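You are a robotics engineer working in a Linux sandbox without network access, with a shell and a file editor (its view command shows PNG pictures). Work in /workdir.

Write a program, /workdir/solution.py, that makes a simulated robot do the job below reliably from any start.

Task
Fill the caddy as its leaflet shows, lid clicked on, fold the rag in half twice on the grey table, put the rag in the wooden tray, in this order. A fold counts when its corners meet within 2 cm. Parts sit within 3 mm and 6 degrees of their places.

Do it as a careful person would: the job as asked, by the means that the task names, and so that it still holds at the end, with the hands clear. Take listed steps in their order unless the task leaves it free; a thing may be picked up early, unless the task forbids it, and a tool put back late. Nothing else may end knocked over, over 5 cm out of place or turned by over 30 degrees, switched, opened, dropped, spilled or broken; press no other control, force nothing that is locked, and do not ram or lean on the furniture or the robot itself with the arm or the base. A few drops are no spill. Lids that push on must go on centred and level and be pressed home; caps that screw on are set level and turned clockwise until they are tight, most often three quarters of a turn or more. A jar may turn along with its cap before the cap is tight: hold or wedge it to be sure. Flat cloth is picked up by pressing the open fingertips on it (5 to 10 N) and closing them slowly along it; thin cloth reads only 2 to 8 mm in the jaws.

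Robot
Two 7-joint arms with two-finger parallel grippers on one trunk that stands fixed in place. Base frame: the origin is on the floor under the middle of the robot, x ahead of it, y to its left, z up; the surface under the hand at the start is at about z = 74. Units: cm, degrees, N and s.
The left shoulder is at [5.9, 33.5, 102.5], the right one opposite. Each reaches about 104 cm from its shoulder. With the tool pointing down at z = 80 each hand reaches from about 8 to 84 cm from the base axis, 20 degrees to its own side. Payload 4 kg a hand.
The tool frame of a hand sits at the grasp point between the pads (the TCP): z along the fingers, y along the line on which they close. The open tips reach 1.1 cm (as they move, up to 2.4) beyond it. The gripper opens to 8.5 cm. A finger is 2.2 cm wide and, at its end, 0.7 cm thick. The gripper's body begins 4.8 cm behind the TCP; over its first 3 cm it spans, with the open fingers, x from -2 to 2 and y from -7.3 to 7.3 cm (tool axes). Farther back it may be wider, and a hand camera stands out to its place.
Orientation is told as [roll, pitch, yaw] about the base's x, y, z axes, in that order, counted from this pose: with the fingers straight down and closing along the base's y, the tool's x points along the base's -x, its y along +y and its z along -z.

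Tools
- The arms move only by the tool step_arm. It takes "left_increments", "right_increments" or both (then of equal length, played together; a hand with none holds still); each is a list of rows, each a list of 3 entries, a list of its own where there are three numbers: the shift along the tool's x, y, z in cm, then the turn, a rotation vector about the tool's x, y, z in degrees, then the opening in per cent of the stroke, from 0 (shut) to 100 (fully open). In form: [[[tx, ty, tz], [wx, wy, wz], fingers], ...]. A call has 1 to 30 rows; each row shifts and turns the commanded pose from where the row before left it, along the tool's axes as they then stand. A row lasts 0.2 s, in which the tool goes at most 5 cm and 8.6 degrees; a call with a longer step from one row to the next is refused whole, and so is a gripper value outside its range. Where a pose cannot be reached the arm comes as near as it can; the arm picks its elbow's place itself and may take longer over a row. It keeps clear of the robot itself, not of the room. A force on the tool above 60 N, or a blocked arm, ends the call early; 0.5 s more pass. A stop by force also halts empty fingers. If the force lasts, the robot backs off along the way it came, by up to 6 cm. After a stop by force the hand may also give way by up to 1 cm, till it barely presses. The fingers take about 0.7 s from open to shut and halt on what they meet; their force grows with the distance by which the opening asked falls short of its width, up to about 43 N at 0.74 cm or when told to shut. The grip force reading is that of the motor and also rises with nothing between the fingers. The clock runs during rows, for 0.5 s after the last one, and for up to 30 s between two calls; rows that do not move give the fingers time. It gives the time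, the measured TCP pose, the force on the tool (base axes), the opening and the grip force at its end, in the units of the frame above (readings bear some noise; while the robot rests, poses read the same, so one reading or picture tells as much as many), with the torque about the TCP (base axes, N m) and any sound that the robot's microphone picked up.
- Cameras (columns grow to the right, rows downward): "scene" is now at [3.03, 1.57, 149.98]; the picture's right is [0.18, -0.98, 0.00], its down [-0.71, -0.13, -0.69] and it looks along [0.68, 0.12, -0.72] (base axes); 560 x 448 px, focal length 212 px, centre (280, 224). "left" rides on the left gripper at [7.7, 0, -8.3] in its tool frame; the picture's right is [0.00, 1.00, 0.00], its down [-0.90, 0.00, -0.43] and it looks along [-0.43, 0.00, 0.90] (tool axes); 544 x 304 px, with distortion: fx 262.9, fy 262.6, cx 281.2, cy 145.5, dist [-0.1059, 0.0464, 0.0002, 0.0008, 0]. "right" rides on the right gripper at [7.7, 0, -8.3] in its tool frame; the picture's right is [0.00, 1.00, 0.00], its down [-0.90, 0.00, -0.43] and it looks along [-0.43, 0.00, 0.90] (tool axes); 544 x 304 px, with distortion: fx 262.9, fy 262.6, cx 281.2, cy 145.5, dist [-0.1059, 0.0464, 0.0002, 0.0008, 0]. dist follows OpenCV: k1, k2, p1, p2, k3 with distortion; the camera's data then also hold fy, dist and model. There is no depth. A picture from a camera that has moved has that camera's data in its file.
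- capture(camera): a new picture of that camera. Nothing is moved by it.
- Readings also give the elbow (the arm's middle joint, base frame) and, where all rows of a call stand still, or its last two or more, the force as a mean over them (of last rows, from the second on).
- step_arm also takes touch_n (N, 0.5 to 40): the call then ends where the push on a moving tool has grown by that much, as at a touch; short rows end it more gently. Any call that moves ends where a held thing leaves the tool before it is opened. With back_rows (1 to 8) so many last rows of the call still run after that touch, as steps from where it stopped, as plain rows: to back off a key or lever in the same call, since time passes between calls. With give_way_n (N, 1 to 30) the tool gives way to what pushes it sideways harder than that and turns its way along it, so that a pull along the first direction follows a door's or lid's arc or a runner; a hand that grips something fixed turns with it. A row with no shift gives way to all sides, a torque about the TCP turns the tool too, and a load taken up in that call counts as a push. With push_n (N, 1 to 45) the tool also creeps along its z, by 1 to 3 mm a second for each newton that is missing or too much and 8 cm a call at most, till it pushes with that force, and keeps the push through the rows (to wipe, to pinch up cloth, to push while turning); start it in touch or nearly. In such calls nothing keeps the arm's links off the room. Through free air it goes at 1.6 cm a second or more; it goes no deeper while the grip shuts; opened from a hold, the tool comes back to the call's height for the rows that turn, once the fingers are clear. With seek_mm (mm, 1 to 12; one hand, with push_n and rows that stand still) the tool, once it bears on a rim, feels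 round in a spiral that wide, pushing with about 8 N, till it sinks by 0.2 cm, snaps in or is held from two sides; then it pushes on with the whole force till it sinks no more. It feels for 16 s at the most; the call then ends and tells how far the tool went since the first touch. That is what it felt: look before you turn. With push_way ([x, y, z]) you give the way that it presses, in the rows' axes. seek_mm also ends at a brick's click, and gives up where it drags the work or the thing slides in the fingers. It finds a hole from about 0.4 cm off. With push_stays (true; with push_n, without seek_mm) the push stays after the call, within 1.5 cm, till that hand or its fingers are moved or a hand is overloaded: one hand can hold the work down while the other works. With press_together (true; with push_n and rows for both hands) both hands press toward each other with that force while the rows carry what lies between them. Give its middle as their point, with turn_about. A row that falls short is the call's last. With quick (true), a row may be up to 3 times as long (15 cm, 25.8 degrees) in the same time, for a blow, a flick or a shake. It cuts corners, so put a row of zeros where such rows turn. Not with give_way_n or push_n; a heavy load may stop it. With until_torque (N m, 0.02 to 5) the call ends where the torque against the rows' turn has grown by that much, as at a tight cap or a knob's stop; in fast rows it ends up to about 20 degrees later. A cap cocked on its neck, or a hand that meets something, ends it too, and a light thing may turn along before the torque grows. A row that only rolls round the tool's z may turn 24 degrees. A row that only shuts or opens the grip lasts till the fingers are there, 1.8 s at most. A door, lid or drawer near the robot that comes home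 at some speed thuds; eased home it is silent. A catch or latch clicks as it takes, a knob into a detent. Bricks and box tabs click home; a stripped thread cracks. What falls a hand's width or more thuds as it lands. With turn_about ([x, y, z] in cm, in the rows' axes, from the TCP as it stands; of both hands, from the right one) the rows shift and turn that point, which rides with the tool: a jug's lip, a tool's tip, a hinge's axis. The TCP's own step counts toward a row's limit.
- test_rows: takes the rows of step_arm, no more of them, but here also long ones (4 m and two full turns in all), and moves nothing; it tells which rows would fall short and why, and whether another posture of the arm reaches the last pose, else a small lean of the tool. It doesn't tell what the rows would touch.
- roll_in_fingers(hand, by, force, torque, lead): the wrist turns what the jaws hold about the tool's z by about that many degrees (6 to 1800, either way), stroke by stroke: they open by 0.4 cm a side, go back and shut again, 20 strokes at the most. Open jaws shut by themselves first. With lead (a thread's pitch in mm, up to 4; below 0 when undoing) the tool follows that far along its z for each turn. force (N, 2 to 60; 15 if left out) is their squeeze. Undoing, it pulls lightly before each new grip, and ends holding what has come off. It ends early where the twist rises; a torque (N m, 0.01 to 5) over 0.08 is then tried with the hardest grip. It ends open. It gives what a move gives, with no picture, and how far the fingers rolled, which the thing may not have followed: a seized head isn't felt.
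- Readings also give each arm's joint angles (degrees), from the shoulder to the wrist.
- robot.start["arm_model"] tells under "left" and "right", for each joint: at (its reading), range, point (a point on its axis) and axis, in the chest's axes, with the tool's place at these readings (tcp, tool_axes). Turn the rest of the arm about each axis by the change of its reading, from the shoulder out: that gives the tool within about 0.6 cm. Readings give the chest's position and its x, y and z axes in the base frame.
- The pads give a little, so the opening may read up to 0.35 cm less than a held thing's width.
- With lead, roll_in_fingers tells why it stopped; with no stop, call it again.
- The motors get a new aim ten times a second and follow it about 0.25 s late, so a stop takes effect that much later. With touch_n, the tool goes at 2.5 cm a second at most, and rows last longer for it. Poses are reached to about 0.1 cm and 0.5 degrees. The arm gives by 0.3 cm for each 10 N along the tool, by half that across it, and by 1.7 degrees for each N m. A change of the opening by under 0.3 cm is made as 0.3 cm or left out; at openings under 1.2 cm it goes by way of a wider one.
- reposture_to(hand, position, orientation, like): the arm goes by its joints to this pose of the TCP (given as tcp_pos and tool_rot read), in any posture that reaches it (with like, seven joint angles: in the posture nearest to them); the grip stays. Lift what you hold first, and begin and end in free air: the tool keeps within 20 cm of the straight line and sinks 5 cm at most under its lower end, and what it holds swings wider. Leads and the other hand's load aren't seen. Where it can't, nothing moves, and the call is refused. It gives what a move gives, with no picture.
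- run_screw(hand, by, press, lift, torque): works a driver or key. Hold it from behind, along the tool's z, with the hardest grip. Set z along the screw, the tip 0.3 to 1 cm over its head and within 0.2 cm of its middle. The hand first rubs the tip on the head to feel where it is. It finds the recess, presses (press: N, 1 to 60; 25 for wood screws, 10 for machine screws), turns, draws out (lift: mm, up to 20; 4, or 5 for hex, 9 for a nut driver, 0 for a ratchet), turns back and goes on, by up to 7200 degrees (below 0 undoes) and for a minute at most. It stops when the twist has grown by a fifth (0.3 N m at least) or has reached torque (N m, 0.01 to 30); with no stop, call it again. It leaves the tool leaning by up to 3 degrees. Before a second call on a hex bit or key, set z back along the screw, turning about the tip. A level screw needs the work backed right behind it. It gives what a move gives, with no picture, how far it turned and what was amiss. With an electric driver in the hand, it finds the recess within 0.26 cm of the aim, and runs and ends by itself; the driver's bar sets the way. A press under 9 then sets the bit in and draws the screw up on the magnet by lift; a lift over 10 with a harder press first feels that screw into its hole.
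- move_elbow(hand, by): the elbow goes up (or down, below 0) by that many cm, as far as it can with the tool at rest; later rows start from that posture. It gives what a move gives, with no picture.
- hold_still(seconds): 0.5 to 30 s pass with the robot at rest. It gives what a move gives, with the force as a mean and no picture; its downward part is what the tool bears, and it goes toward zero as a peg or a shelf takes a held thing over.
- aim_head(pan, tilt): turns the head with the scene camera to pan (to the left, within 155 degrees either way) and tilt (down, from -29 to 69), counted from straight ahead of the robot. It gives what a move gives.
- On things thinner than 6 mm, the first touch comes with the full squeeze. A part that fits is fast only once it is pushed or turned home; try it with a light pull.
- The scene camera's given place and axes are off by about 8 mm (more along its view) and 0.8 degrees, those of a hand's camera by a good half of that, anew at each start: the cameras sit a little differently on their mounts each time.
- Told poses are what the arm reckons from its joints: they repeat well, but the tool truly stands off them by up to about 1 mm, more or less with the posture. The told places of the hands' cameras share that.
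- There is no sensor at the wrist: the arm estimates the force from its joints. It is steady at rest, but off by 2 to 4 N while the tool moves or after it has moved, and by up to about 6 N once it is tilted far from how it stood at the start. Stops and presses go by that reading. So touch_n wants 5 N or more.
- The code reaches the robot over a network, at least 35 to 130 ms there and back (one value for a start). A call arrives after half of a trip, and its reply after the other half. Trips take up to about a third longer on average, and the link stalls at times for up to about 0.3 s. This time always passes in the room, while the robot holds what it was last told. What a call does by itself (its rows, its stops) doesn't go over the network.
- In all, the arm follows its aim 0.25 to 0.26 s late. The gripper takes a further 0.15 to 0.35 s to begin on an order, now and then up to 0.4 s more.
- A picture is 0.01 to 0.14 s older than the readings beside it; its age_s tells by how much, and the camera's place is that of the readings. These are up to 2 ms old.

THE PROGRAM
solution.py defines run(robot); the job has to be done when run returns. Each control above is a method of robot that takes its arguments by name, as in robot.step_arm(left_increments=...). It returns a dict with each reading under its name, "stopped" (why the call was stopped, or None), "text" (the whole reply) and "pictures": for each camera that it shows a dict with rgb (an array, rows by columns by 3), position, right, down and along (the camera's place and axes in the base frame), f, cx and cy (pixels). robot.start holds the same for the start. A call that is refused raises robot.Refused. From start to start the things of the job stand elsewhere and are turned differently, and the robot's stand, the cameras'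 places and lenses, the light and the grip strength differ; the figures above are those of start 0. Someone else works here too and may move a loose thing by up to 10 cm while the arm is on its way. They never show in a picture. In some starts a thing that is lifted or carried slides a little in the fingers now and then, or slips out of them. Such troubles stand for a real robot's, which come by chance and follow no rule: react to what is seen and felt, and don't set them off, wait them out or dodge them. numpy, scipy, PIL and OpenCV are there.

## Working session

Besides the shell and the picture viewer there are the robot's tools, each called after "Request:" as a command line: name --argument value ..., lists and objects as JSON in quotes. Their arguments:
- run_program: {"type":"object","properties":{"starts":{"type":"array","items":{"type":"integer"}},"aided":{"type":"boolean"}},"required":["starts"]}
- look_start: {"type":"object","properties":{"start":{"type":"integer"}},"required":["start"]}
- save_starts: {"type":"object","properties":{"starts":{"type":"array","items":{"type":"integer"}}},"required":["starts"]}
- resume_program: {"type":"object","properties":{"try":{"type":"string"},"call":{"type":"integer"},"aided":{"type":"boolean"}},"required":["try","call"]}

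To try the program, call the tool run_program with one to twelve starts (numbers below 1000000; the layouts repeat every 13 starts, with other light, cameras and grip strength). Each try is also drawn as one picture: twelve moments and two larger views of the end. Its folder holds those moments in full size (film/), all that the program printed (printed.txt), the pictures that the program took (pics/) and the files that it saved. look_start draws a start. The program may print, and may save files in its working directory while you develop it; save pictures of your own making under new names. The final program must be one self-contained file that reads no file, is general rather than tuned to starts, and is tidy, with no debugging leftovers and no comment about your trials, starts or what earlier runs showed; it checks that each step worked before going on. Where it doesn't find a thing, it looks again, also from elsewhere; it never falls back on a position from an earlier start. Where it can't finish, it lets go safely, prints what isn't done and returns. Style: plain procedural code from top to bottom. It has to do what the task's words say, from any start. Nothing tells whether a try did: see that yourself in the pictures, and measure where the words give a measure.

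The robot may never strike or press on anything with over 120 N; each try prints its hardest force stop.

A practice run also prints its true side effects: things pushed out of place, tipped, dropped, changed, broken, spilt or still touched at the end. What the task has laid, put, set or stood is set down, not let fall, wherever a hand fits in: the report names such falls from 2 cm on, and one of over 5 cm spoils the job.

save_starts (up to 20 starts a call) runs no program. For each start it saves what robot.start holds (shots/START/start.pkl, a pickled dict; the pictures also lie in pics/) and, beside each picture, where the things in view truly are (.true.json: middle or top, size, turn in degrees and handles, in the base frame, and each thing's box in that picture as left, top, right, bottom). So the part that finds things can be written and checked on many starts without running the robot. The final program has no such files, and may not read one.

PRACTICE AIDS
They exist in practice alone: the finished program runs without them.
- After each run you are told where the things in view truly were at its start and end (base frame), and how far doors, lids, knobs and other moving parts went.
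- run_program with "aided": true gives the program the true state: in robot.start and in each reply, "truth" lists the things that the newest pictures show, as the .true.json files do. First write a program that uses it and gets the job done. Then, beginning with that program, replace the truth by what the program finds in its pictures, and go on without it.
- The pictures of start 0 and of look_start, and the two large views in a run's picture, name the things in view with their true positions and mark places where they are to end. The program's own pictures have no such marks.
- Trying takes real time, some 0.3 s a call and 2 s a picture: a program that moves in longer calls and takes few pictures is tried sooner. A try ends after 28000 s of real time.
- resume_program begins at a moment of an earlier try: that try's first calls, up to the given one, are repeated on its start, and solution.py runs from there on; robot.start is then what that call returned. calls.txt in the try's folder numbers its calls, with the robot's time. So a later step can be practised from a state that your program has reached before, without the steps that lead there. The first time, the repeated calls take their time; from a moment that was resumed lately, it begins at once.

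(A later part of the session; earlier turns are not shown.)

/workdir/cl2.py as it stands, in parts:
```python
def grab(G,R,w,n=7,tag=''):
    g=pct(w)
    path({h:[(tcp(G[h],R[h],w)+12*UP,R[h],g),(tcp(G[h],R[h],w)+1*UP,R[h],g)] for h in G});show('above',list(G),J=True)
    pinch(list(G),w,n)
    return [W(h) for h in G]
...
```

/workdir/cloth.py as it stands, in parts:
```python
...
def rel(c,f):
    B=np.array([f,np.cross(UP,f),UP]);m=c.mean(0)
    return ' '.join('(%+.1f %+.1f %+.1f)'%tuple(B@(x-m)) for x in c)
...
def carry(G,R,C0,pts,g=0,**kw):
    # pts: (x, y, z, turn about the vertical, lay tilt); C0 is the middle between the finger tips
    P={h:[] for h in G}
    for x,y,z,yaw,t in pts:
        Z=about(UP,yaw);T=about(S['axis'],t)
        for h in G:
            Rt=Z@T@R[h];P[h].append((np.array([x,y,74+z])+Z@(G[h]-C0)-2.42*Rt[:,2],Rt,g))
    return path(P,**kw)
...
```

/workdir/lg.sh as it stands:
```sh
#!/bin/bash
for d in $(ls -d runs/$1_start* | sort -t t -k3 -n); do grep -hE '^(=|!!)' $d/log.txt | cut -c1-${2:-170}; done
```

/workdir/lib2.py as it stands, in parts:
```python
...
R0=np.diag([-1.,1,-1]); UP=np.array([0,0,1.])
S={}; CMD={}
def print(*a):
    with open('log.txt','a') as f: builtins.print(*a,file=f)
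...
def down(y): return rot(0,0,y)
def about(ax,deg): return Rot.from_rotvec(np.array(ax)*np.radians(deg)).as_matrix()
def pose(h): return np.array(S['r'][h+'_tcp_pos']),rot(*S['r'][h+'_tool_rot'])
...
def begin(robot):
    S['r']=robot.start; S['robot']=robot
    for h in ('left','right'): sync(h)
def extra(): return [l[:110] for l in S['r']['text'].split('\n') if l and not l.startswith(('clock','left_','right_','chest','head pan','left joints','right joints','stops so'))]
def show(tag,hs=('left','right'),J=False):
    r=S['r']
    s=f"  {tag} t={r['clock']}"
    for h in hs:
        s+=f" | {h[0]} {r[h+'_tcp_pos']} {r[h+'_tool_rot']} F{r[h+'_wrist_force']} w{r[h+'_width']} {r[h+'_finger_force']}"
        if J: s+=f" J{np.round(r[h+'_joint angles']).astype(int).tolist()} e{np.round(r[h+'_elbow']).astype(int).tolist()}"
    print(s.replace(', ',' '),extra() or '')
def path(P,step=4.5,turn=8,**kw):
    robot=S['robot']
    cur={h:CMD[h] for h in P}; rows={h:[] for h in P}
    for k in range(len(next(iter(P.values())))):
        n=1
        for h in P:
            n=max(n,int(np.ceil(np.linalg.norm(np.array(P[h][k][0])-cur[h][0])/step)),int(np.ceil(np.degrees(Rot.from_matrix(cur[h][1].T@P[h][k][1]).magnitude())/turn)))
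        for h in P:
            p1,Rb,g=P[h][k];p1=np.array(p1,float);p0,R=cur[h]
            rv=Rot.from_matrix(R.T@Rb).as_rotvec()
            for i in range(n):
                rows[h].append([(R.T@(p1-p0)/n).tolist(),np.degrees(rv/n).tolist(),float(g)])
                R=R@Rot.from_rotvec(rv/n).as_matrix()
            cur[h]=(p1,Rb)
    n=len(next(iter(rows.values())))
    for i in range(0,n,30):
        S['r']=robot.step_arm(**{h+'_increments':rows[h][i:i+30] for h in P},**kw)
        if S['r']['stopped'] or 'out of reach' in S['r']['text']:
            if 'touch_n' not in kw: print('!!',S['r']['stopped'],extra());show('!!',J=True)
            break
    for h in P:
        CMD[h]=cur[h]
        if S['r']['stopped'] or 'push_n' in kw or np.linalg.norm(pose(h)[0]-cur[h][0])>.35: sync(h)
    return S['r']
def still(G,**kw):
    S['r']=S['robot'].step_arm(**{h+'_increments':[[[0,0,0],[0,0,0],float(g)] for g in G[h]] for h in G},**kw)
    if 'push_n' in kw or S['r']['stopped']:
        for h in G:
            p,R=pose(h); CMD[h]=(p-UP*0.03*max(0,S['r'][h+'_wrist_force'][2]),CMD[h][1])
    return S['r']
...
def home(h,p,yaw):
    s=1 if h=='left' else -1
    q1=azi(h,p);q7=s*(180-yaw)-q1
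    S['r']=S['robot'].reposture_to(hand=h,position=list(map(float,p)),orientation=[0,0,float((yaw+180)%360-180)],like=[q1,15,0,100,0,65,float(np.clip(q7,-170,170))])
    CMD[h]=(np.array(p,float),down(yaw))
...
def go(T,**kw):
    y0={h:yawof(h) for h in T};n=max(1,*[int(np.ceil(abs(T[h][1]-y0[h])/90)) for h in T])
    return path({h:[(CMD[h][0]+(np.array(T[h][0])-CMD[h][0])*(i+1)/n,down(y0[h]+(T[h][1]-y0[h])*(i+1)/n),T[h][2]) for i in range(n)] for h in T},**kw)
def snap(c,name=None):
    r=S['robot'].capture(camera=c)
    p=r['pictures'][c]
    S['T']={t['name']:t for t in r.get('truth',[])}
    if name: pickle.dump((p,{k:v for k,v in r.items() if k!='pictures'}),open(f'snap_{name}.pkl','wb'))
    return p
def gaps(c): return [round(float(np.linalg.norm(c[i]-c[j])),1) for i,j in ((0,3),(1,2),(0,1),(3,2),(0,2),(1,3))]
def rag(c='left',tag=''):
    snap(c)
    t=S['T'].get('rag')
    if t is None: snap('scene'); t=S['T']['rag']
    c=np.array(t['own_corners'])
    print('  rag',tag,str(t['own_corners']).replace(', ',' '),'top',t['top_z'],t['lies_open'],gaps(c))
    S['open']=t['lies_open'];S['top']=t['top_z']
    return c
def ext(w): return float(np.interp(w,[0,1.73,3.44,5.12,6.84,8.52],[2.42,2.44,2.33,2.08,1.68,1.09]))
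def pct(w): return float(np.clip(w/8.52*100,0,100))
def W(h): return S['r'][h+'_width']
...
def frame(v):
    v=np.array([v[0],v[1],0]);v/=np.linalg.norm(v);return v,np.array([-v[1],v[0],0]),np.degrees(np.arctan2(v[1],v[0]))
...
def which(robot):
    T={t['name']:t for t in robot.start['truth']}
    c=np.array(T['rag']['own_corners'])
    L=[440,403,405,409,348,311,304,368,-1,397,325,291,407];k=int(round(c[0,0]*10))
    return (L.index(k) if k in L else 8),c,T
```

```bash
cd /workdir && ./lg.sh 022 220; cat runs/022_start6/log.txt | cut -c1-330; ls runs/022_start6/pics
```

```text
== start 0 2.5 45
= fold1C [0.2, 0.2] [-0.7  0.1 -1.3] [-1.   0.1 -0.1] 76.3 near [-3.3 -7.1 -1.1] [-2.6 -7.2  0.2]
!! None ['left hand out of reach, approached as far as the arm can: row 8 (row 8: joint 4 at its end (1 is at the should', "right hand out of reach, approached as far as the arm can: row 8 (row 8: the arm would meet the 
!! None ["right hand out of reach, approached as far as the arm can: row 5 (row 5: the arm would meet the robot's body; "]
!! None ['left hand out of reach, approached as far as the arm can: row 1 (row 1: joint 4 at its end (1 is at the should', "right hand out of reach, approached as far as the arm can: row 1 (row 1: the arm would meet the 
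!! None ['left hand out of reach, approached as far as the arm can: row 1 (row 1: joint 4 at its end (1 is at the should', "right hand out of reach, approached as far as the arm can: row 1 (row 1: the arm would meet the 
= grip [7.03, 7.0] [1.5 7.5 1. ] [1.6 6.1 0.3] up [0.0, 0.0] [1.5 7.5 1. ] [1.6 6.1 0.3] tail [27.4  0.5  0.2] [26.4  0.6  0.1]
!! None ['right hand out of reach, approached as far as the arm can: row 17 (row 17: joint 4 at its end (1 is at the sho']
= combed [27.4  0.5  0.2] [26.4  0.6  0.1] [ 1.2 22.5 16.3] [ 1.3 22.1 14.8]
!! None ['right hand out of reach, approached as far as the arm can: row 1 (row 1: joint 4 at its end (1 is at the shoul']
= laid (-15.3 -0.2 -1.0) (-14.6 -0.3 +0.4) (+15.4 +0.2 +0.4) (+14.4 +0.4 +0.3) 30.7
!! None ['right hand out of reach, approached as far as the arm can: row 8 (row 8: joint 4 at its end (1 is at the shoul']
= END  (-15.3 -0.2 -1.0) (-14.6 -0.3 +0.4) (+15.4 +0.2 +0.4) (+14.4 +0.4 +0.3) MAX 30.7 75.6 0.52
== start 1 3.2 55
!! stopped in row 5 (left hand): the held thing left the tool; the commanded pose is now the measured one ['stopped in row 5 (left hand): the held thing left the tool; the commanded pose is now the measured one']
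= fold1C [0.72, 0.2] [1.  4.1 0.3] [ 2.3 24.3  0.2] 78.2 near [-2.5  1.2 -6.8] [-3.5 -2.9 -7.1]
!! None ['left hand out of reach, approached as far as the arm can: row 8 (row 8: joint 4 at its end (1 is at the should', "right hand out of reach, approached as far as the arm can: row 8 (row 8: the arm would meet the 
!! None ['left hand out of reach, approached as far as the arm can: row 1 (row 1: joint 4 at its end (1 is at the should', "right hand out of reach, approached as far as the arm can: row 1 (row 1: the arm would meet the 
!! None ['left hand out of reach, approached as far as the arm can: row 1 (row 1: joint 4 at its end (1 is at the should', "right hand out of reach, approached as far as the arm can: row 1 (row 1: the arm would meet the 
!! None ['left hand out of reach, approached as far as the arm can: row 1 (row 1: joint 4 at its end (1 is at the should', "right hand out of reach, approached as far as the arm can: row 1 (row 1: the arm would meet the 
= grip [7.03, 7.0] [-0.6 11.8  9.3] [ 3.5 12.8  9.1] up [0.0, 0.0] [-0.6 11.8  9.3] [ 3.5 12.8  9.1] tail [ 17.6 -15.    0.1] [19.9  9.3  0.3]
= combed [ 17.6 -15.    0.1] [19.9  9.3  0.3] [-0.4 23.  22.2] [ 3.7 23.9 22.7]
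!! None ['right hand out of reach, approached as far as the arm can: row 6 (row 6: joint 4 at its end (1 is at the shoul']
= laid (-10.4 +3.5 -3.4) (-11.4 -0.6 -3.7) (+9.7 -13.6 +3.5) (+12.0 +10.8 +3.7) 27.2
= END  (-8.5 +3.7 -3.9) (-10.0 -0.2 -5.0) (+8.0 -13.6 +4.3) (+10.5 +10.2 +4.5) MAX 25.3 77.2 0.45
== start 4 2.5 55
= fold1C [0.25, 0.22] [-0.6  1.1 -2.9] [-2.2  0.4  0. ] 75.7 near [-3.4 -5.5 -2.8] [-2.8 -6.6  0.1]
!! None ["left hand out of reach, approached as far as the arm can: row 8 (row 8: the arm would meet the robot's body; s", "right hand out of reach, approached as far as the arm can: row 8 (row 8: the arm would meet the 
!! None ["right hand out of reach, approached as far as the arm can: row 1 (row 1: the arm would meet the robot's body; "]
!! None ["right hand out of reach, approached as far as the arm can: row 1 (row 1: the arm would meet the robot's body; "]
!! None ["right hand out of reach, approached as far as the arm can: row 1 (row 1: the arm would meet the robot's body; "]
= grip [6.98, 6.95] [ 0.8 10.3  5.5] [1.9 8.2 3.4] up [0.0, 0.0] [ 0.9 10.3  5.5] [2.  8.2 3.4] tail [27.2 -0.5  0.1] [25.  -0.2  0.1]
= combed [27.2 -0.5  0.1] [25.  -0.2  0.1] [ 1.  24.6 18.3] [ 2.1 24.5 15.3]
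!! None ['right hand out of reach, approached as far as the arm can: row 11 (row 11: joint 4 at its end (1 is at the sho']
= laid (-14.9 +0.7 -2.2) (-14.3 -0.4 +0.7) (+15.7 -0.4 +0.7) (+13.5 +0.0 +0.7) 30.8
= END  (-14.9 +0.7 -2.2) (-14.3 -0.4 +0.7) (+15.7 -0.4 +0.7) (+13.5 +0.0 +0.7) MAX 30.8 75.7 0.52
== start 6 2.5 45
= fold1C [0.2, 0.23] [-0.3  0.2 -0.6] [-0.4  1.6  0. ] 75.9 near [-2.6 -7.1 -0.4] [-2.3 -7.3  0.2]
!! None ['left hand out of reach, approached as far as the arm can: row 8 (row 8: joint 4, 7 at its end (1 is at the sho', "right hand out of reach, approached as far as the arm can: row 8 (row 8: the arm would meet the 
!! None ["right hand out of reach, approached as far as the arm can: row 1 (row 1: the arm would meet the robot's body; "]
!! None ["right hand out of reach, approached as far as the arm can: row 1 (row 1: the arm would meet the robot's body; "]
!! None ["right hand out of reach, approached as far as the arm can: row 1 (row 1: the arm would meet the robot's body; "]
= grip [7.0, 7.0] [1.3 7.  3. ] [1.5 6.4 2.6] up [0.0, 0.0] [1.3 7.  3. ] [1.5 6.4 2.7] tail [27.7  0.8  0.1] [27.3  2.4  0.1]
= combed [27.7  0.8  0.1] [27.3  2.4  0.1] [ 1.4 24.1 16. ] [ 1.6 23.9 15.3]
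!! None ['right hand out of reach, approached as far as the arm can: row 14 (row 14: joint 4 at its end (1 is at the sho']
= laid (-15.1 -0.7 -0.4) (-14.8 -0.9 +0.2) (+15.2 -0.0 +0.1) (+14.8 +1.6 +0.1) 30.3
= END  (-15.1 -0.8 -0.4) (-14.8 -1.0 +0.2) (+15.2 +0.0 +0.1) (+14.8 +1.6 +0.1) MAX 30.3 76.4 0.52
== start 9 3.2 45
= fold1C [0.8, 0.28] [ 0.   0.2 -2.2] [-1.1  0.  -0.1] 75.6 near [-2.8 -7.2 -2.3] [-2.8 -7.4 -0.1]
!! None ['left hand out of reach, approached as far as the arm can: row 8 (row 8: joint 4 at its end (1 is at the should', "right hand out of reach, approached as far as the arm can: row 8 (row 8: the arm would meet the 
!! None ["right hand out of reach, approached as far as the arm can: row 1 (row 1: the arm would meet the robot's body; "]
!! None ["right hand out of reach, approached as far as the arm can: row 1 (row 1: the arm would meet the robot's body; "]
!! None ['left hand out of reach, approached as far as the arm can: row 1 (row 1: joint 4, 6 at its end (1 is at the sho', "right hand out of reach, approached as far as the arm can: row 1 (row 1: the arm would meet the 
= grip [6.96, 7.04] [1.4 8.5 4.9] [1.6 7.3 3.1] up [0.0, 0.0] [1.4 8.5 4.9] [1.6 7.3 3. ] tail [27.2  0.9  0.2] [26.1  0.9  0.1]
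= combed [27.2  0.9  0.2] [26.1  0.9  0.1] [ 1.2 24.2 17.8] [ 1.4 24.6 15.7]
!! None ['right hand out of reach, approached as far as the arm can: row 5 (row 5: joint 4 at its end (1 is at the shoul']
= laid (-14.7 -0.3 -1.8) (-14.7 -0.5 +0.4) (+15.3 +0.5 +0.7) (+14.2 +0.5 +0.6) 30.1
= END  (-14.7 -0.4 -1.8) (-14.7 -0.6 +0.4) (+15.3 +0.5 +0.7) (+14.2 +0.5 +0.6) MAX 30.1 75.6 0.53
== start 11 3.2 45
= fold1C [0.56, 0.28] [ 0.5  4.4 -3.3] [-3.4  0.5  0. ] 76.3 near [-2.6 -2.  -5.5] [-3.1 -6.4 -2.2]
!! None ['left hand out of reach, approached as far as the arm can: row 7 (row 7: joint 4, 7 at its end (1 is at the sho']
!! None ['left hand out of reach, approached as far as the arm can: row 1 (row 1: joint 4, 7 at its end (1 is at the sho', "right hand out of reach, approached as far as the arm can: row 1 (row 1: the arm would meet the 
!! None ['left hand out of reach, approached as far as the arm can: row 1 (row 1: joint 4, 7 at its end (1 is at the sho', "right hand out of reach, approached as far as the arm can: row 1 (row 1: the arm would meet the 
!! None ['left hand out of reach, approached as far as the arm can: row 1 (row 1: joint 4, 7 at its end (1 is at the sho', "right hand out of reach, approached as far as the arm can: row 1 (row 1: the arm would meet the 
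= grip [7.04, 7.0] [-0.9 10.1  7.9] [3.5 8.8 4.8] up [0.0, 0.0] [-0.9 10.1  7.9] [3.5 8.8 4.8] tail [25.9 -2.6  0.1] [22.5 -2.1  0.1]
= combed [25.9 -2.6  0.1] [22.5 -2.1  0.1] [-0.6 23.3 20.9] [ 3.8 24.4 17.7]
= laid (-13.3 +3.4 -3.6) (-13.8 -1.0 -0.3) (+15.2 -1.4 +2.0) (+11.8 -0.9 +2.0) 29.4
= END  (-13.2 +3.4 -3.6) (-13.8 -1.0 -0.3) (+15.2 -1.4 +2.0) (+11.8 -0.9 +2.0) MAX 29.3 76.3 0.52
== start 6 2.5 45
  above t=20.2 | l [57.84 -5.41 77.36] [0.0 18.0 -179.7] F[1.3 1.7 0.7] w4.52 0.0 J[45 53 6 79 13 36 -52] e[30 10 128] | r [34.28 -5.8 77.31] [-0.1 6.1 -179.7] F[-0.4 -0.1 1.6] w4.52 0.0 J[44 35 -4 121 20 21 -65] e[24 -17 137] 
  push t=22.4 | l [58.39 -5.53 76.45] [-0.1 18.1 -179.7] F[-0.7 1.7 7.4] w4.55 1.8 | r [34.4 -5.75 76.43] [-0.1 6.1 -179.7] F[-0.7 0.7 8.1] w4.55 0.5 
  shut t=32.9 | l [58.34 -5.5 76.68] [0.2 18.2 -179.7] F[0.0 0.6 8.0] w0.2 38.9 | r [34.42 -5.74 76.64] [-0.2 5.9 -179.7] F[-0.9 -1.2 7.5] w0.23 8.4 
  laid t=40.3 | l [49.67 10.73 77.16] [21.0 16.8 -172.3] F[2.8 2.5 0.4] w0.2 38.8 J[9 41 -15 123 14 -7 -37] e[33 29 134] | r [26.24 9.91 77.46] [19.9 5.7 -176.6] F[0.4 -0.3 1.4] w0.23 8.0 J[68 53 -9 82 21 65 -84] e[19 -2 128] 
  rag  [[23.7 -7.1 73.6] [24.0 -7.3 74.2] [54.0 -6.4 74.1] [53.6 -4.8 74.1]] top 75.9 0.52 [30.0, 30.0, 0.7, 1.6, 30.3, 29.7]
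= fold1C [0.2, 0.23] [-0.3  0.2 -0.6] [-0.4  1.6  0. ] 75.9 near [-2.6 -7.1 -0.4] [-2.3 -7.3  0.2]
!! None ['left hand out of reach, approached as far as the arm can: row 8 (row 8: joint 4, 7 at its end (1 is at the sho', "right hand out of reach, approached as far as the arm can: row 8 (row 8: the arm would meet the robot's body; "]
  !! t=51.0 | l [26.49 8.85 82.23] [33.7 0.0 -89.8] F[2.7 1.9 -1.6] w7.99 0.0 J[122 40 57 145 11 1 -176] e[-8 9 134] | r [26.28 -5.78 82.14] [-35.5 -0.1 89.8] F[1.3 0.2 0.9] w7.99 0.1 J[124 43 56 140 7 5 -176] e[-10 -9 133] ['left hand out of reach, approached as far as the arm can: row 8 (row 8: joint 4, 7 at its end (1 is at t
  below t=51.0 | l [26.49 8.85 82.23] [33.7 0.0 -89.8] F[2.7 1.9 -1.6] w7.99 0.0 J[122 40 57 145 11 1 -176] e[-8 9 134] | r [26.28 -5.78 82.14] [-35.5 -0.1 89.8] F[1.3 0.2 0.9] w7.99 0.1 J[124 43 56 140 7 5 -176] e[-10 -9 133] ['left hand out of reach, approached as far as the arm can: row 8 (row 8: joint 4, 7 at its end (1 is a
!! None ["right hand out of reach, approached as far as the arm can: row 1 (row 1: the arm would meet the robot's body; "]
  !! t=56.3 | l [26.57 8.86 81.59] [34.4 0.2 -90.0] F[0.3 1.2 -0.2] w7.99 0.0 J[108 35 35 145 -86 -15 -83] e[-1 10 137] | r [26.29 -5.77 82.06] [-35.5 0.0 89.8] F[1.1 -1.2 0.8] w7.99 0.0 J[124 43 56 140 7 5 -176] e[-9 -8 133] ["right hand out of reach, approached as far as the arm can: row 1 (row 1: the arm would meet the robot'
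  scooped t=56.3 | l [26.57 8.86 81.59] [34.4 0.2 -90.0] F[0.3 1.2 -0.2] w7.99 0.0 | r [26.29 -5.77 82.06] [-35.5 0.0 89.8] F[1.1 -1.2 0.8] w7.99 0.0 ["right hand out of reach, approached as far as the arm can: row 1 (row 1: the arm would meet the robot's body; "]
!! None ["right hand out of reach, approached as far as the arm can: row 1 (row 1: the arm would meet the robot's body; "]
  !! t=57.9 | l [27.11 8.89 79.78] [39.6 0.0 -89.7] F[1.2 2.5 1.0] w7.0 0.1 J[82 40 -6 145 -82 -44 -96] e[10 6 135] | r [26.3 -5.77 82.06] [-35.5 0.0 89.8] F[1.2 -1.2 0.7] w7.0 0.1 J[124 43 56 140 7 5 -176] e[-9 -8 133] ["right hand out of reach, approached as far as the arm can: row 1 (row 1: the arm would meet the robot's body
  shut t=57.9 | l [27.11 8.89 79.78] [39.6 0.0 -89.7] F[1.2 2.5 1.0] w7.0 0.1 | r [26.3 -5.77 82.06] [-35.5 0.0 89.8] F[1.2 -1.2 0.7] w7.0 0.1 ["right hand out of reach, approached as far as the arm can: row 1 (row 1: the arm would meet the robot's body; "]
  rag  [[23.7 -7.1 73.6] [24.0 -7.3 74.2] [54.0 -6.4 74.1] [53.6 -4.8 74.1]] top 75.9 0.52 [30.0, 30.0, 0.7, 1.6, 30.3, 29.7]
!! None ["right hand out of reach, approached as far as the arm can: row 1 (row 1: the arm would meet the robot's body; "]
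  !! t=59.8 | l [25.88 8.89 79.24] [42.6 0.2 -90.0] F[0.8 1.4 -0.9] w0.0 28.8 J[81 45 -16 145 -85 -54 -101] e[11 4 132] | r [26.29 -5.76 82.06] [-35.5 0.0 89.8] F[1.4 -1.5 0.8] w0.0 31.3 J[124 43 56 140 7 5 -176] e[-9 -8 133] ["right hand out of reach, approached as far as the arm can: row 1 (row 1: the arm would meet the robot'
  up t=59.8 | l [25.88 8.89 79.24] [42.6 0.2 -90.0] F[0.8 1.4 -0.9] w0.0 28.8 J[81 45 -16 145 -85 -54 -101] e[11 4 132] | r [26.29 -5.76 82.06] [-35.5 0.0 89.8] F[1.4 -1.5 0.8] w0.0 31.3 J[124 43 56 140 7 5 -176] e[-9 -8 133] ["right hand out of reach, approached as far as the arm can: row 1 (row 1: the arm would meet the robot'
  rag  [[23.7 -7.1 73.6] [24.0 -7.3 74.2] [54.0 -6.4 74.1] [53.6 -4.8 74.1]] top 75.9 0.52 [30.0, 30.0, 0.7, 1.6, 30.3, 29.7]
= grip [7.0, 7.0] [1.3 7.  3. ] [1.5 6.4 2.6] up [0.0, 0.0] [1.3 7.  3. ] [1.5 6.4 2.7] tail [27.7  0.8  0.1] [27.3  2.4  0.1]
  combed t=65.0 | l [50.72 8.82 87.32] [-10.1 -0.4 -90.2] F[0.2 -0.5 -1.8] w0.0 29.2 J[-1 55 -55 76 -144 -77 36] e[40 34 127] | r [50.76 -5.6 87.29] [10.5 -0.1 90.2] F[-1.8 0.3 0.7] w0.0 31.2 J[45 47 32 74 -27 76 -100] e[29 -11 131] 
  rag  [[23.7 -7.1 73.6] [24.0 -7.3 74.2] [54.0 -6.4 74.1] [53.6 -4.8 74.1]] top 75.9 0.52 [30.0, 30.0, 0.7, 1.6, 30.3, 29.7]
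= combed [27.7  0.8  0.1] [27.3  2.4  0.1] [ 1.4 24.1 16. ] [ 1.6 23.9 15.3]
!! None ['right hand out of reach, approached as far as the arm can: row 14 (row 14: joint 4 at its end (1 is at the sho']
  !! t=69.0 | l [71.65 10.4 88.76] [-0.8 -0.3 -90.1] F[1.3 0.3 -0.3] w0.0 29.5 J[11 70 -50 23 -134 -94 61] e[45 26 117] | r [70.97 -4.08 88.61] [0.8 0.0 90.4] F[-0.2 0.8 0.9] w0.0 31.6 J[24 75 33 2 -33 104 -113] e[43 -17 113] ['right hand out of reach, approached as far as the arm can: row 14 (row 14: joint 4 at its end (1 is at
  laid t=69.0 | l [71.65 10.4 88.76] [-0.8 -0.3 -90.1] F[1.3 0.3 -0.3] w0.0 29.5 J[11 70 -50 23 -134 -94 61] e[45 26 117] | r [70.97 -4.08 88.61] [0.8 0.0 90.4] F[-0.2 0.8 0.9] w0.0 31.6 J[24 75 33 2 -33 104 -113] e[43 -17 113] ['right hand out of reach, approached as far as the arm can: row 14 (row 14: joint 4 at its end (1 is 
  rag  [[23.7 -7.1 73.6] [24.0 -7.3 74.2] [54.0 -6.4 74.1] [53.6 -4.8 74.1]] top 75.9 0.52 [30.0, 30.0, 0.7, 1.6, 30.3, 29.7]
= laid (-15.1 -0.7 -0.4) (-14.8 -0.9 +0.2) (+15.2 -0.0 +0.1) (+14.8 +1.6 +0.1) 30.3
  rag  [[23.7 -7.1 73.6] [24.0 -7.3 74.2] [54.0 -6.3 74.1] [53.6 -4.7 74.1]] top 76.4 0.52 [30.0, 30.0, 0.7, 1.6, 30.3, 29.7]
= END  (-15.1 -0.8 -0.4) (-14.8 -1.0 +0.2) (+15.2 +0.0 +0.1) (+14.8 +1.6 +0.1) MAX 30.3 76.4 0.52
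000_left.json
000_left.png
000_right.json
000_right.png
000_scene.json
000_scene.png
017_right.json
017_right.png
021_left.json
021_left.png
022_right.json
022_right.png
025_left.json
025_left.png
026_right.json
026_right.png
028_left.json
028_left.png
029_right.json
029_right.png
030_right.json
030_right.png
032_right.json
032_right.png
033_scene.json
033_scene.png
035_right.json
035_right.png
037_left.json
037_left.png
039_right.json
039_right.png
040_left.json
040_left.png
045_right.json
045_right.png
046_left.json
046_left.png
```

```bash
cd /workdir && python3 - <<'E'
s=open('lib2.py').read()
s=s.replace("""            if 'touch_n' not in kw: print('!!',S['r']['stopped'],extra());show('!!',J=True)
""","""            if 'touch_n' not in kw:
                print('!!',S['r']['stopped'],extra());show('!!',J=True)
                if not S.get('goon'): raise Abort()
""").replace("S={}; CMD={}","S={}; CMD={}\nclass Abort(Exception): pass")
open('lib2.py','w').write(s)
E
cat > cl6.py <<'E'
EX=np.array([1.,0,0]);EY=np.array([0,1.,0])
def f1D(c,edge,yc,d=3,th=30):
    ex,ey,a=frame(c[3]-c[0]+c[2]-c[1]);c[:,2]=74
    home('left',[45,20,100],a+270);home('right',[45,-22,100],a+90)
    R={'left':down(a-90),'right':down(a+90)}
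    G={'left':(c[0]+c[3])/2-3*ey-.1*ex,'right':(c[1]+c[2])/2+3*ey-.1*ex}
    ws=grab(G,R,4.5);C=(G['left']+G['right'])/2;S['axis']=ey
    Z=about(UP,th);F=np.array([edge-d,yc,0])+Z@[13,-18.1,0];y=F[1]-3
    P=F-Z@[4,0,0]
    carry(G,R,C,[(C[0]-4,C[1],9,0,0),(edge-2,y,16,-a,0)],step=3)
    carry(G,R,C,[(edge-2,y,11,-a,0),(edge+6,y,9,th*.4-a,0),(P[0],P[1],5,th-a,10),(F[0],F[1],1.2,th-a,15)],step=2);show('laid',J=True)
    still({h:[28]*3 for h in G})
    path({h:[(CMD[h][0]-CMD[h][1][:,2]*2+UP*2,CMD[h][1],28)] for h in G},step=1)
    path({h:[(CMD[h][0]+UP*12-[3,0,0],CMD[h][1],28)] for h in G})
    c=rag('left')
    print('= fold1D',ws,Z.T@(c[0]-c[3]),Z.T@(c[1]-c[2]),S['top'],'corner',c[0]-[edge,yc,74],c[3]-[edge,yc,74])
    return c
def pad(L,R,w,n,g=None):
    # TCP pose that puts the tip of the pad on the side -n at L
    y=R[:,1]*np.sign(R[:,1]@n)
    return (np.array(L,float)-ext(w)*R[:,2]+y*w/2,R,pct(w if g is None else g))
def held(c,idx,h):
    p,R=pose(h);t=p+2.42*R[:,2]
    return ' '.join(str(R.T@(c[i]-t)) for i in idx)
def scoop(h,x,y,tau=65,w=7,low=-3):
    s=1 if h=='left' else -1
    Rf=lambda t:about(EX,-s*t)@down(0)
    R=Rf(tau);n=EY*-s*np.cos(np.radians(tau))+UP*np.sin(np.radians(tau))
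    path({h:[pad((x+8,y+3*s,90),Rf(30),w,n),pad((x,y+3*s,82),R,w,n),pad((x,y+4*s,74+low),R,w,n)]});show('down',[h],J=True)
    path({h:[pad((x,y,74+low),R,w,n)]},step=2);snap(h)
    path({h:[pad((x,y,73.9),R,w,n)]},step=.8);show('scooped',[h],J=True);snap(h)
    ws=[7,6,5,4,3,2.3,1.6,1,.5,0,0,0]
    path({h:[pad((x,y,73.9),R,ws[i],n,ws[min(i+1,11)]) for i in range(12)]});show('shut',[h])
    return W(h)
def f2E(c,edge,tau=65,b=2.5,wk=3.6,pull=10,lean=25):
    e=c[0]+c[3]-c[1]-c[2];nv,u,a=frame([e[1],-e[0]]);P=(c[0]+c[3])/2;P[2]=74
    go({'right':([edge+12,P[1]-26,98],a+180,pct(wk))})
    go({'left':([edge+12,P[1]-6,98],350,82)})
    w=scoop('left',edge-2.2,P[1]-b,tau);c=rag('left');print('= grip',w,held(c,(0,3),'left'))
    K=P+12.6*nv-(wk/2+.2)*u;RK=about(nv,8)@about(u,-12)@down(a+180)
    G={'right':K};R={'right':RK};ws=grab(G,R,wk)
    RL=CMD['left'][1];TL=CMD['left'][0]+2.42*RL[:,2]
    dn=np.array([0,0,-1.])
    def st(s,z,f,t):
        # s along the flip, z height, f share of the left hand's turn, t lean of the right hand
        R1=about(nv,lean)@about(u,-10)@down(a)
        Rl=(Rot.from_rotvec(Rot.from_matrix(R1@RL.T).as_rotvec()*f).as_matrix())@RL
        Rr=about(nv,t)@about(u,8*f-12*(1-f))@down(a+180)
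        return {'left':(TL+off-s*u+z*UP-2.42*Rl[:,2],Rl,0),'right':(K+off-s*u+z*UP-2.42*Rr[:,2],Rr,0)}
    def sweep(L,**kw):
        q=[st(*x) for x in L];path({h:[k[h] for k in q] for h in ('left','right')},**kw)
    off=np.zeros(3)
    sweep([(0,3,0,8),(1,10,.25,15),(14-pull,19,.6,20),(15.5-pull,17,.65,20)],step=2);show('top',J=True)
    c=rag('left');snap('right');print('= top',ws,[W(h) for h in('left','right')],held(c,(0,3),'left'))
    T=(c[1]+c[2])/2;st_=(TL-T)@u;off=nv*((T-P)@nv);bb=(P-TL)@u
    r=18-bb-.8;sf=st_-bb-r
    sweep([(sf+r*np.sin(t),1.3+r*np.cos(t),.65+.35*t/1.57,20+(lean-20)*t/1.57) for t in np.radians([15,35,55,72,82,90])],step=1.5);show('laid',J=True)
    B=np.array([u,nv,UP])
    def rep(tag):
        c=rag('left');print('= '+tag,rel(c,nv),'MAX',max(gaps(c)),S['top'],S['open']);return c
    rep('laid');snap('right')
    still({h:[15,30,30,30] for h in ('left','right')})
    path({h:[(CMD[h][0]-u*d+UP*z,CMD[h][1],30) for d,z in((2.5,1),(4,4))] for h in ('left','right')},step=1)
    path({h:[(CMD[h][0]+UP*14+6*u,CMD[h][1],30)] for h in ('left','right')})
    c=rep('END');snap('right')
    return c
E
cat > main.py <<'E'
def run(robot):
    import os
    begin(robot);k=int(os.getcwd().split('start')[-1])
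    s,c,T=which(robot)
    edge=T['grey table']['top'][0]-29;ty=T['grey table']['top'][1]
    d,tau={6:(3,65),11:(3.7,65),4:(3,60),1:(3.7,60),0:(3,60),9:(3.7,55)}[k]
    print('== start',k,d,tau)
    try:
        c=f1D(c,edge,ty+12,d);c=f2E(c,edge,tau)
    except Abort: snap('left');snap('scene')
E
cat lib2.py cloth.py cl2.py cl6.py main.py > solution.py && python3 mock.py 1 4
```

```text
mock ok 1 51.8
mock ok 4 51.8
```

```bash
cd /workdir && sed -i "s/P\[1\]-6,98\],350,82/P[1]-6,98],10,82/" cl6.py && cat lib2.py cloth.py cl2.py cl6.py main.py > solution.py && python3 mock.py 1 4
```

```text
mock ok 1 58.9
mock ok 4 58.9
```

Request:
run_program --starts '[6,11,4,1,0,9]' --aided true

```text
start 6: the program ran to its end; ended at 55 s after 17 calls; force stops 0; side effects: none; picture: runs/023_start6/film.png
truly, at the start (base frame, cm): paste caddy middle [34.9, -36.4, 75.4], turned -76.0 degrees; paste jar middle [56.5, -43.9, 77.0], turned 159.0 degrees; sponge damper middle [48.9, -49.3, 75.7], turned 84.0 degrees; round brush middle [51.8, -30.7, 75.9], turned -109.0 degrees; jar lid middle [70.3, -31.9, 74.7], turned -17.0 degrees; rag middle [46.5, -6.0, 74.1], its own corners [[30.4, 12.3, 74.1], [31.6, -23.9, 74.1], [61.6, -23.8, 74.1], [60.4, 12.5, 74.3]], 100% lying open; grey table top [55.3, -4.0, 74.0], turned -90.0 degrees; wooden tray top [44.3, 31.5, 74.5], turned -90.0 degrees; brush rest middle [52.1, -29.2, 74.9], turned -109.0 degrees; leaflet middle [72.6, 1.4, 87.3], turned -87.0 degrees
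truly, at the end (base frame, cm): paste caddy middle [34.9, -36.4, 75.4], turned -76.0 degrees; paste jar middle [56.5, -43.9, 77.0], turned 159.0 degrees; sponge damper middle [48.9, -49.3, 75.7], turned 84.0 degrees; round brush middle [51.8, -30.7, 75.9], turned -109.0 degrees; rag middle [38.6, -4.3, 74.2], its own corners [[22.6, 7.8, 73.9], [41.6, -23.0, 74.3], [42.3, -23.4, 74.1], [23.5, 7.6, 73.7]], 53% lying open; grey table top [55.3, -4.0, 74.0], turned -90.0 degrees; wooden tray top [44.3, 31.5, 74.5], turned -90.0 degrees; brush rest middle [52.1, -29.2, 74.9], turned -109.0 degrees; wooden tray middle [44.3, 31.5, 75.5], turned -90.0 degrees; leaflet middle [72.6, 1.4, 87.3], turned -87.0 degrees

start 11: the program ran to its end; ended at 57 s after 17 calls; force stops 0; side effects: none; picture: runs/023_start11/film.png
truly, at the start (base frame, cm): paste caddy middle [36.8, -35.0, 75.4], turned 83.0 degrees; paste jar middle [55.7, -26.0, 77.0], turned 168.0 degrees; sponge damper middle [61.2, -40.3, 75.7], turned -16.0 degrees; round brush middle [51.5, -38.7, 75.9], turned -89.0 degrees; jar lid middle [64.6, -29.1, 74.7], turned -86.0 degrees; rag middle [45.3, -2.2, 74.1], its own corners [[29.1, 16.0, 74.1], [30.6, -20.2, 74.1], [60.6, -19.8, 74.1], [59.1, 16.3, 74.3]], 100% lying open; grey table top [55.3, -4.0, 74.0], turned -90.0 degrees; wooden tray top [44.3, 31.5, 74.5], turned -90.0 degrees; brush rest middle [51.3, -37.2, 74.9], turned -89.0 degrees; leaflet middle [72.6, 8.0, 87.3], turned -89.0 degrees
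truly, at the end (base frame, cm): paste caddy middle [36.8, -35.0, 75.4], turned 83.0 degrees; paste jar middle [55.7, -26.0, 77.0], turned 168.0 degrees; sponge damper middle [61.2, -40.3, 75.7], turned -16.0 degrees; round brush middle [51.5, -38.7, 75.9], turned -89.0 degrees; jar lid middle [64.6, -29.1, 74.7], turned -86.0 degrees; rag middle [37.8, -4.4, 74.2], its own corners [[22.0, 7.7, 73.1], [41.0, -23.0, 74.3], [41.5, -23.5, 74.1], [22.8, 7.4, 73.1]], 54% lying open; grey table top [55.3, -4.0, 74.0], turned -90.0 degrees; wooden tray top [44.3, 31.5, 74.5], turned -90.0 degrees; brush rest middle [51.3, -37.2, 74.9], turned -89.0 degrees; wooden tray middle [44.3, 31.5, 75.5], turned -90.0 degrees; leaflet middle [72.6, 8.0, 87.3], turned -89.0 degrees

start 4: the program ran to its end; ended at 58 s after 17 calls; force stops 0; side effects: none; picture: runs/023_start4/film.png
truly, at the start (base frame, cm): paste caddy middle [37.7, -38.2, 75.4], turned 91.0 degrees; paste jar middle [52.9, -26.2, 77.0], turned 166.0 degrees; sponge damper middle [58.3, -37.6, 75.7], turned -145.0 degrees; round brush middle [50.0, -41.5, 75.9], turned -89.0 degrees; jar lid middle [68.3, -46.8, 74.7], turned -25.0 degrees; rag middle [51.4, -1.0, 74.1], its own corners [[34.8, 16.9, 74.1], [37.0, -19.3, 74.1], [67.1, -18.3, 74.1], [64.8, 17.8, 74.3]], 100% lying open; grey table top [60.3, -4.0, 74.0], turned -90.0 degrees; wooden tray top [49.3, 31.5, 74.5], turned -90.0 degrees; brush rest middle [49.8, -40.0, 74.9], turned -89.0 degrees
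truly, at the end (base frame, cm): paste caddy middle [37.7, -38.2, 75.4], turned 91.0 degrees; paste jar middle [52.9, -26.2, 77.0], turned 166.0 degrees; sponge damper middle [58.3, -37.6, 75.7], turned -145.0 degrees; round brush middle [50.0, -41.5, 75.9], turned -89.0 degrees; jar lid middle [68.3, -46.8, 74.7], turned -25.0 degrees; rag middle [43.8, -4.7, 74.2], its own corners [[27.8, 7.5, 74.0], [46.9, -23.3, 74.3], [47.4, -23.7, 74.1], [28.6, 7.3, 73.8]], 54% lying open; grey table top [60.3, -4.0, 74.0], turned -90.0 degrees; wooden tray top [49.3, 31.5, 74.5], turned -90.0 degrees; brush rest middle [49.8, -40.0, 74.9], turned -89.0 degrees; wooden tray middle [49.3, 31.5, 75.5], turned -90.0 degrees; leaflet middle [78.1, 3.1, 87.3], turned -92.0 degrees

start 1: the program ran to its end; ended at 56 s after 17 calls; force stops 0; side effects: none; picture: runs/023_start1/film.png
truly, at the start (base frame, cm): paste caddy middle [46.6, -33.9, 75.4], turned 108.0 degrees; paste jar middle [66.6, -29.0, 77.0], turned 3.0 degrees; sponge damper middle [69.1, -39.9, 75.7], turned -18.0 degrees; round brush middle [59.5, -38.5, 75.9], turned -86.0 degrees; jar lid middle [70.6, -48.4, 74.7], turned 173.0 degrees; rag middle [56.9, -2.7, 74.1], its own corners [[40.3, 15.1, 74.1], [42.6, -21.0, 74.1], [72.6, -19.9, 74.1], [70.3, 16.2, 74.3]], 100% lying open; grey table top [65.3, -4.0, 74.0], turned -90.0 degrees; wooden tray top [54.3, 31.5, 74.5], turned -90.0 degrees; brush rest middle [59.2, -37.1, 74.9], turned -86.0 degrees; wooden tray middle [54.3, 31.5, 75.5], turned -90.0 degrees; leaflet middle [83.3, -3.4, 87.3], turned -89.0 degrees
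truly, at the end (base frame, cm): paste caddy middle [46.6, -33.9, 75.4], turned 108.0 degrees; paste jar middle [66.6, -29.0, 77.0], turned 3.0 degrees; sponge damper middle [69.1, -39.9, 75.7], turned -18.0 degrees; round brush middle [59.5, -38.5, 75.9], turned -86.0 degrees; jar lid middle [70.6, -48.4, 74.7], turned 173.0 degrees; rag middle [47.7, -4.4, 74.2], its own corners [[31.9, 7.7, 73.1], [50.8, -23.1, 74.3], [51.2, -23.4, 74.1], [32.8, 7.5, 73.1]], 53% lying open; grey table top [65.3, -4.0, 74.0], turned -90.0 degrees; wooden tray top [54.3, 31.5, 74.5], turned -90.0 degrees; brush rest middle [59.2, -37.1, 74.9], turned -86.0 degrees; wooden tray middle [54.3, 31.5, 75.5], turned -90.0 degrees; leaflet middle [83.3, -3.4, 87.3], turned -89.0 degrees

start 0: the program ran to its end; ended at 47 s after 9 calls; force stops 0; side effects: paste rag is still touched; picture: runs/023_start0/film.png
truly, at the start (base frame, cm): paste caddy middle [49.2, -24.7, 75.4], turned -88.0 degrees; paste jar middle [71.3, -11.2, 77.0], turned 64.0 degrees; sponge damper middle [70.8, -19.3, 75.7], turned -79.0 degrees; round brush middle [60.2, -26.9, 75.9], turned -76.0 degrees; jar lid middle [80.4, -25.3, 74.7], turned -108.0 degrees; rag middle [59.5, 10.2, 74.1], its own corners [[44.0, 29.0, 74.1], [44.1, -7.2, 74.1], [74.1, -8.0, 74.1], [74.0, 28.2, 74.3]], 100% lying open; grey table top [70.3, 11.0, 74.0], turned -90.0 degrees; wooden tray top [59.3, 46.5, 74.5], turned -90.0 degrees; brush rest middle [59.7, -25.4, 74.9], turned -76.0 degrees
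truly, at the end (base frame, cm): paste caddy middle [49.2, -24.7, 75.4], turned -88.0 degrees; paste jar middle [71.3, -11.2, 77.0], turned 64.0 degrees; round brush middle [60.2, -26.9, 75.9], turned -76.0 degrees; rag middle [52.4, 9.8, 74.7], its own corners [[37.1, 22.6, 73.4], [54.9, -8.8, 74.3], [55.5, -9.2, 74.1], [38.0, 22.5, 73.5]], 48% lying open; grey table top [70.3, 11.0, 74.0], turned -90.0 degrees; wooden tray top [59.3, 46.5, 74.5], turned -90.0 degrees; wooden tray middle [59.3, 46.5, 75.5], turned -90.0 degrees; brush rest middle [59.7, -25.4, 74.9], turned -76.0 degrees; leaflet middle [88.9, 11.3, 87.3], turned -91.0 degrees

start 9: the program ran to its end; ended at 68 s after 17 calls; force stops 0; side effects: none; picture: runs/023_start9/film.png
truly, at the start (base frame, cm): paste caddy middle [47.0, -28.0, 75.4], turned -72.0 degrees; paste jar middle [75.1, -22.7, 77.0], turned -108.0 degrees; sponge damper middle [66.7, -17.1, 75.7], turned -170.0 degrees; round brush middle [63.6, -31.2, 75.9], turned -125.0 degrees; jar lid middle [80.5, -33.9, 74.7], turned -42.0 degrees; rag middle [55.8, 8.2, 74.1], its own corners [[39.7, 26.5, 74.1], [40.9, -9.7, 74.1], [71.0, -9.5, 74.1], [69.8, 26.6, 74.3]], 100% lying open; grey table top [65.3, 6.0, 74.0], turned -90.0 degrees; wooden tray top [54.3, 41.5, 74.5], turned -90.0 degrees; leaflet middle [84.2, 18.6, 87.3], turned -87.0 degrees; brush rest middle [64.3, -29.9, 74.9], turned -125.0 degrees; wooden tray middle [54.3, 41.5, 75.5], turned -90.0 degrees
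truly, at the end (base frame, cm): paste caddy middle [47.0, -28.0, 75.4], turned -72.0 degrees; paste jar middle [75.1, -22.7, 77.0], turned -108.0 degrees; sponge damper middle [66.7, -17.1, 75.7], turned -170.0 degrees; round brush middle [63.6, -31.2, 75.9], turned -125.0 degrees; jar lid middle [80.5, -33.9, 74.7], turned -42.0 degrees; rag middle [48.0, 5.4, 74.2], its own corners [[32.1, 17.6, 73.5], [50.9, -13.2, 74.3], [51.5, -13.7, 74.1], [33.0, 17.4, 73.5]], 53% lying open; grey table top [65.3, 6.0, 74.0], turned -90.0 degrees; wooden tray top [54.3, 41.5, 74.5], turned -90.0 degrees; wooden tray middle [54.3, 41.5, 75.5], turned -90.0 degrees; brush rest middle [64.3, -29.9, 74.9], turned -125.0 degrees; leaflet middle [84.2, 18.6, 87.3], turned -87.0 degrees
```

```bash
cd /workdir && ./lg.sh 023 250
```

```text
== start 0 3 60
!! None ['right hand out of reach, approached as far as the arm can: row 18 (row 18: joint 4 at its end (1 is at the sho']
== start 1 3.7 60
= fold1D [0.24, 0.24] [-0.7  0.6  0. ] [-0.2  0.5  0.2] 75.5 corner [-4.4 -0.3 -0.9] [-3.5 -0.5 -0.9]
!! stopped in row 5 (left hand): the arm was blocked (upper arm on something outside); the commanded pose is now the measured one ['the left upper arm leant on something, up to 50 N', 'stopped in row 5 (left hand): the arm was blocked (upper arm on s
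== start 4 3 60
= fold1D [0.25, 0.25] [-0.6  0.6  0.2] [-0.2  0.6  0.2] 75.4 corner [-3.5 -0.5  0. ] [-2.7 -0.7 -0.2]
!! stopped in row 4 (left hand): the arm was blocked (forearm on something outside); the commanded pose is now the measured one ['the left forearm leant on something, up to 41 N', 'stopped in row 4 (left hand): the arm was blocked (forearm on somethi
== start 6 3 65
= fold1D [0.23, 0.2] [-0.7  0.6  0.2] [-0.4  0.7  0.2] 75.4 corner [-3.7 -0.2 -0.1] [-2.8 -0.4 -0.3]
!! stopped in row 5 (left hand): the arm was blocked (upper arm on something outside); the commanded pose is now the measured one ['the left upper arm leant on something, up to 157 N', 'hardest press of base, trunk or arm so far: 148 N', 'stopped in 
== start 9 3.7 55
= fold1D [0.24, 0.24] [-0.7  0.6  0. ] [-0.3  0.7  0.2] 75.4 corner [-4.2 -0.4 -0.5] [-3.3 -0.6 -0.5]
!! stopped in row 5 (left hand): the arm was blocked (upper arm on something outside); the commanded pose is now the measured one ['the left upper arm leant on something, up to 58 N', 'hardest press of base, trunk or arm so far: 39 N', 'stopped in ro
== start 11 3.7 65
= fold1D [0.36, 0.24] [-0.5  0.7  0. ] [-0.2  0.7  0.2] 75.5 corner [-4.3 -0.3 -0.9] [-3.5 -0.6 -0.9]
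!! stopped in row 5 (left hand): the arm was blocked (upper arm on something outside); the commanded pose is now the measured one ['the left upper arm leant on something, up to 40 N', 'hardest press of base, trunk or arm so far: 33 N', 'stopped in ro
```

```bash
cd /workdir && for s in 6 9; do tail -5 runs/023_start$s/log.txt | cut -c1-330; done; tail -3 runs/023_start0/log.txt | cut -c1-330
```

```text
  laid t=35.9 | l [36.12 12.0 77.39] [-15.0 -0.2 -60.2] F[0.4 -1.6 1.1] w0.23 12.4 J[21 39 -4 114 -16 37 -131] e[31 24 135] | r [52.08 -13.79 77.42] [14.9 0.0 119.9] F[-1.3 2.6 0.3] w0.2 39.2 J[21 54 -5 77 6 65 -88] e[38 -21 128] 
  rag  [[22.6 7.8 73.9] [41.6 -23.0 74.3] [42.3 -23.4 74.1] [23.5 7.6 73.7]] top 75.4 0.53 [0.9, 0.8, 36.2, 36.3, 36.9, 35.6]
= fold1D [0.23, 0.2] [-0.7  0.6  0.2] [-0.4  0.7  0.2] 75.4 corner [-3.7 -0.2 -0.1] [-2.8 -0.4 -0.3]
!! stopped in row 5 (left hand): the arm was blocked (upper arm on something outside); the commanded pose is now the measured one ['the left upper arm leant on something, up to 157 N', 'hardest press of base, trunk or arm so far: 148 N', 'stopped in row 5 (left hand): the arm was blocked (upper arm on something outside); the com
  !! t=54.7 | l [32.86 3.96 94.3] [-20.5 0.1 0.3] F[0.6 0.6 2.9] w6.96 0.1 J[-22 38 -84 117 38 45 100] e[29 43 136] | r [38.2 -18.05 98.02] [-0.2 0.2 -148.6] F[0.2 1.1 0.3] w3.6 0.1 J[1 13 -29 107 7 62 0] e[15 -34 144] ['the left upper arm leant on something, up to 157 N', 'hardest press of base, trunk or arm so far: 148 N', 'st
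  laid t=49.0 | l [45.45 21.96 77.39] [-15.0 0.0 -60.0] F[0.3 -1.1 1.3] w0.24 10.0 J[11 43 4 102 -16 48 -116] e[34 28 133] | r [61.35 -3.69 77.26] [14.8 -0.1 120.0] F[-3.1 0.0 1.3] w0.2 22.0 J[27 73 -3 32 3 90 -89] e[42 -15 115] 
  rag  [[32.1 17.6 73.5] [50.9 -13.2 74.3] [51.5 -13.7 74.1] [33.0 17.4 73.5]] top 75.4 0.53 [0.9, 0.8, 36.1, 36.2, 36.8, 35.5]
= fold1D [0.24, 0.24] [-0.7  0.6  0. ] [-0.3  0.7  0.2] 75.4 corner [-4.2 -0.4 -0.5] [-3.3 -0.6 -0.5]
!! stopped in row 5 (left hand): the arm was blocked (upper arm on something outside); the commanded pose is now the measured one ['the left upper arm leant on something, up to 58 N', 'hardest press of base, trunk or arm so far: 39 N', 'stopped in row 5 (left hand): the arm was blocked (upper arm on something outside); the comma
  !! t=67.8 | l [42.6 14.9 93.4] [-24.9 -0.1 0.2] F[-1.7 -3.1 0.0] w6.96 0.0 J[-40 42 -77 112 26 46 136] e[26 52 134] | r [48.3 -8.25 98.16] [0.1 -0.2 -149.1] F[-2.0 1.1 0.3] w3.6 0.0 J[13 31 -28 81 15 72 -12] e[27 -29 139] ['the left upper arm leant on something, up to 58 N', 'hardest press of base, trunk or arm so far: 39 N', 
  shut t=40.1 | l [58.98 25.6 76.52] [0.0 0.0 -91.4] F[-0.6 0.5 6.7] w0.24 19.0 | r [59.17 -4.51 76.65] [-0.3 -0.3 88.5] F[2.0 -0.9 7.0] w0.24 15.9 
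!! None ['right hand out of reach, approached as far as the arm can: row 18 (row 18: joint 4 at its end (1 is at the sho']
  !! t=47.2 | l [50.06 26.27 78.82] [-13.2 -0.2 -60.2] F[0.2 0.7 -0.2] w0.24 18.6 J[7 44 6 94 -14 54 -113] e[35 30 132] | r [64.46 -0.29 79.72] [11.4 0.2 119.8] F[0.2 -1.1 -0.4] w0.24 16.0 J[29 83 -2 3 2 106 -90] e[43 -13 108] ['right hand out of reach, approached as far as the arm can: row 18 (row 18: joint 4 at its end (1 is a
```

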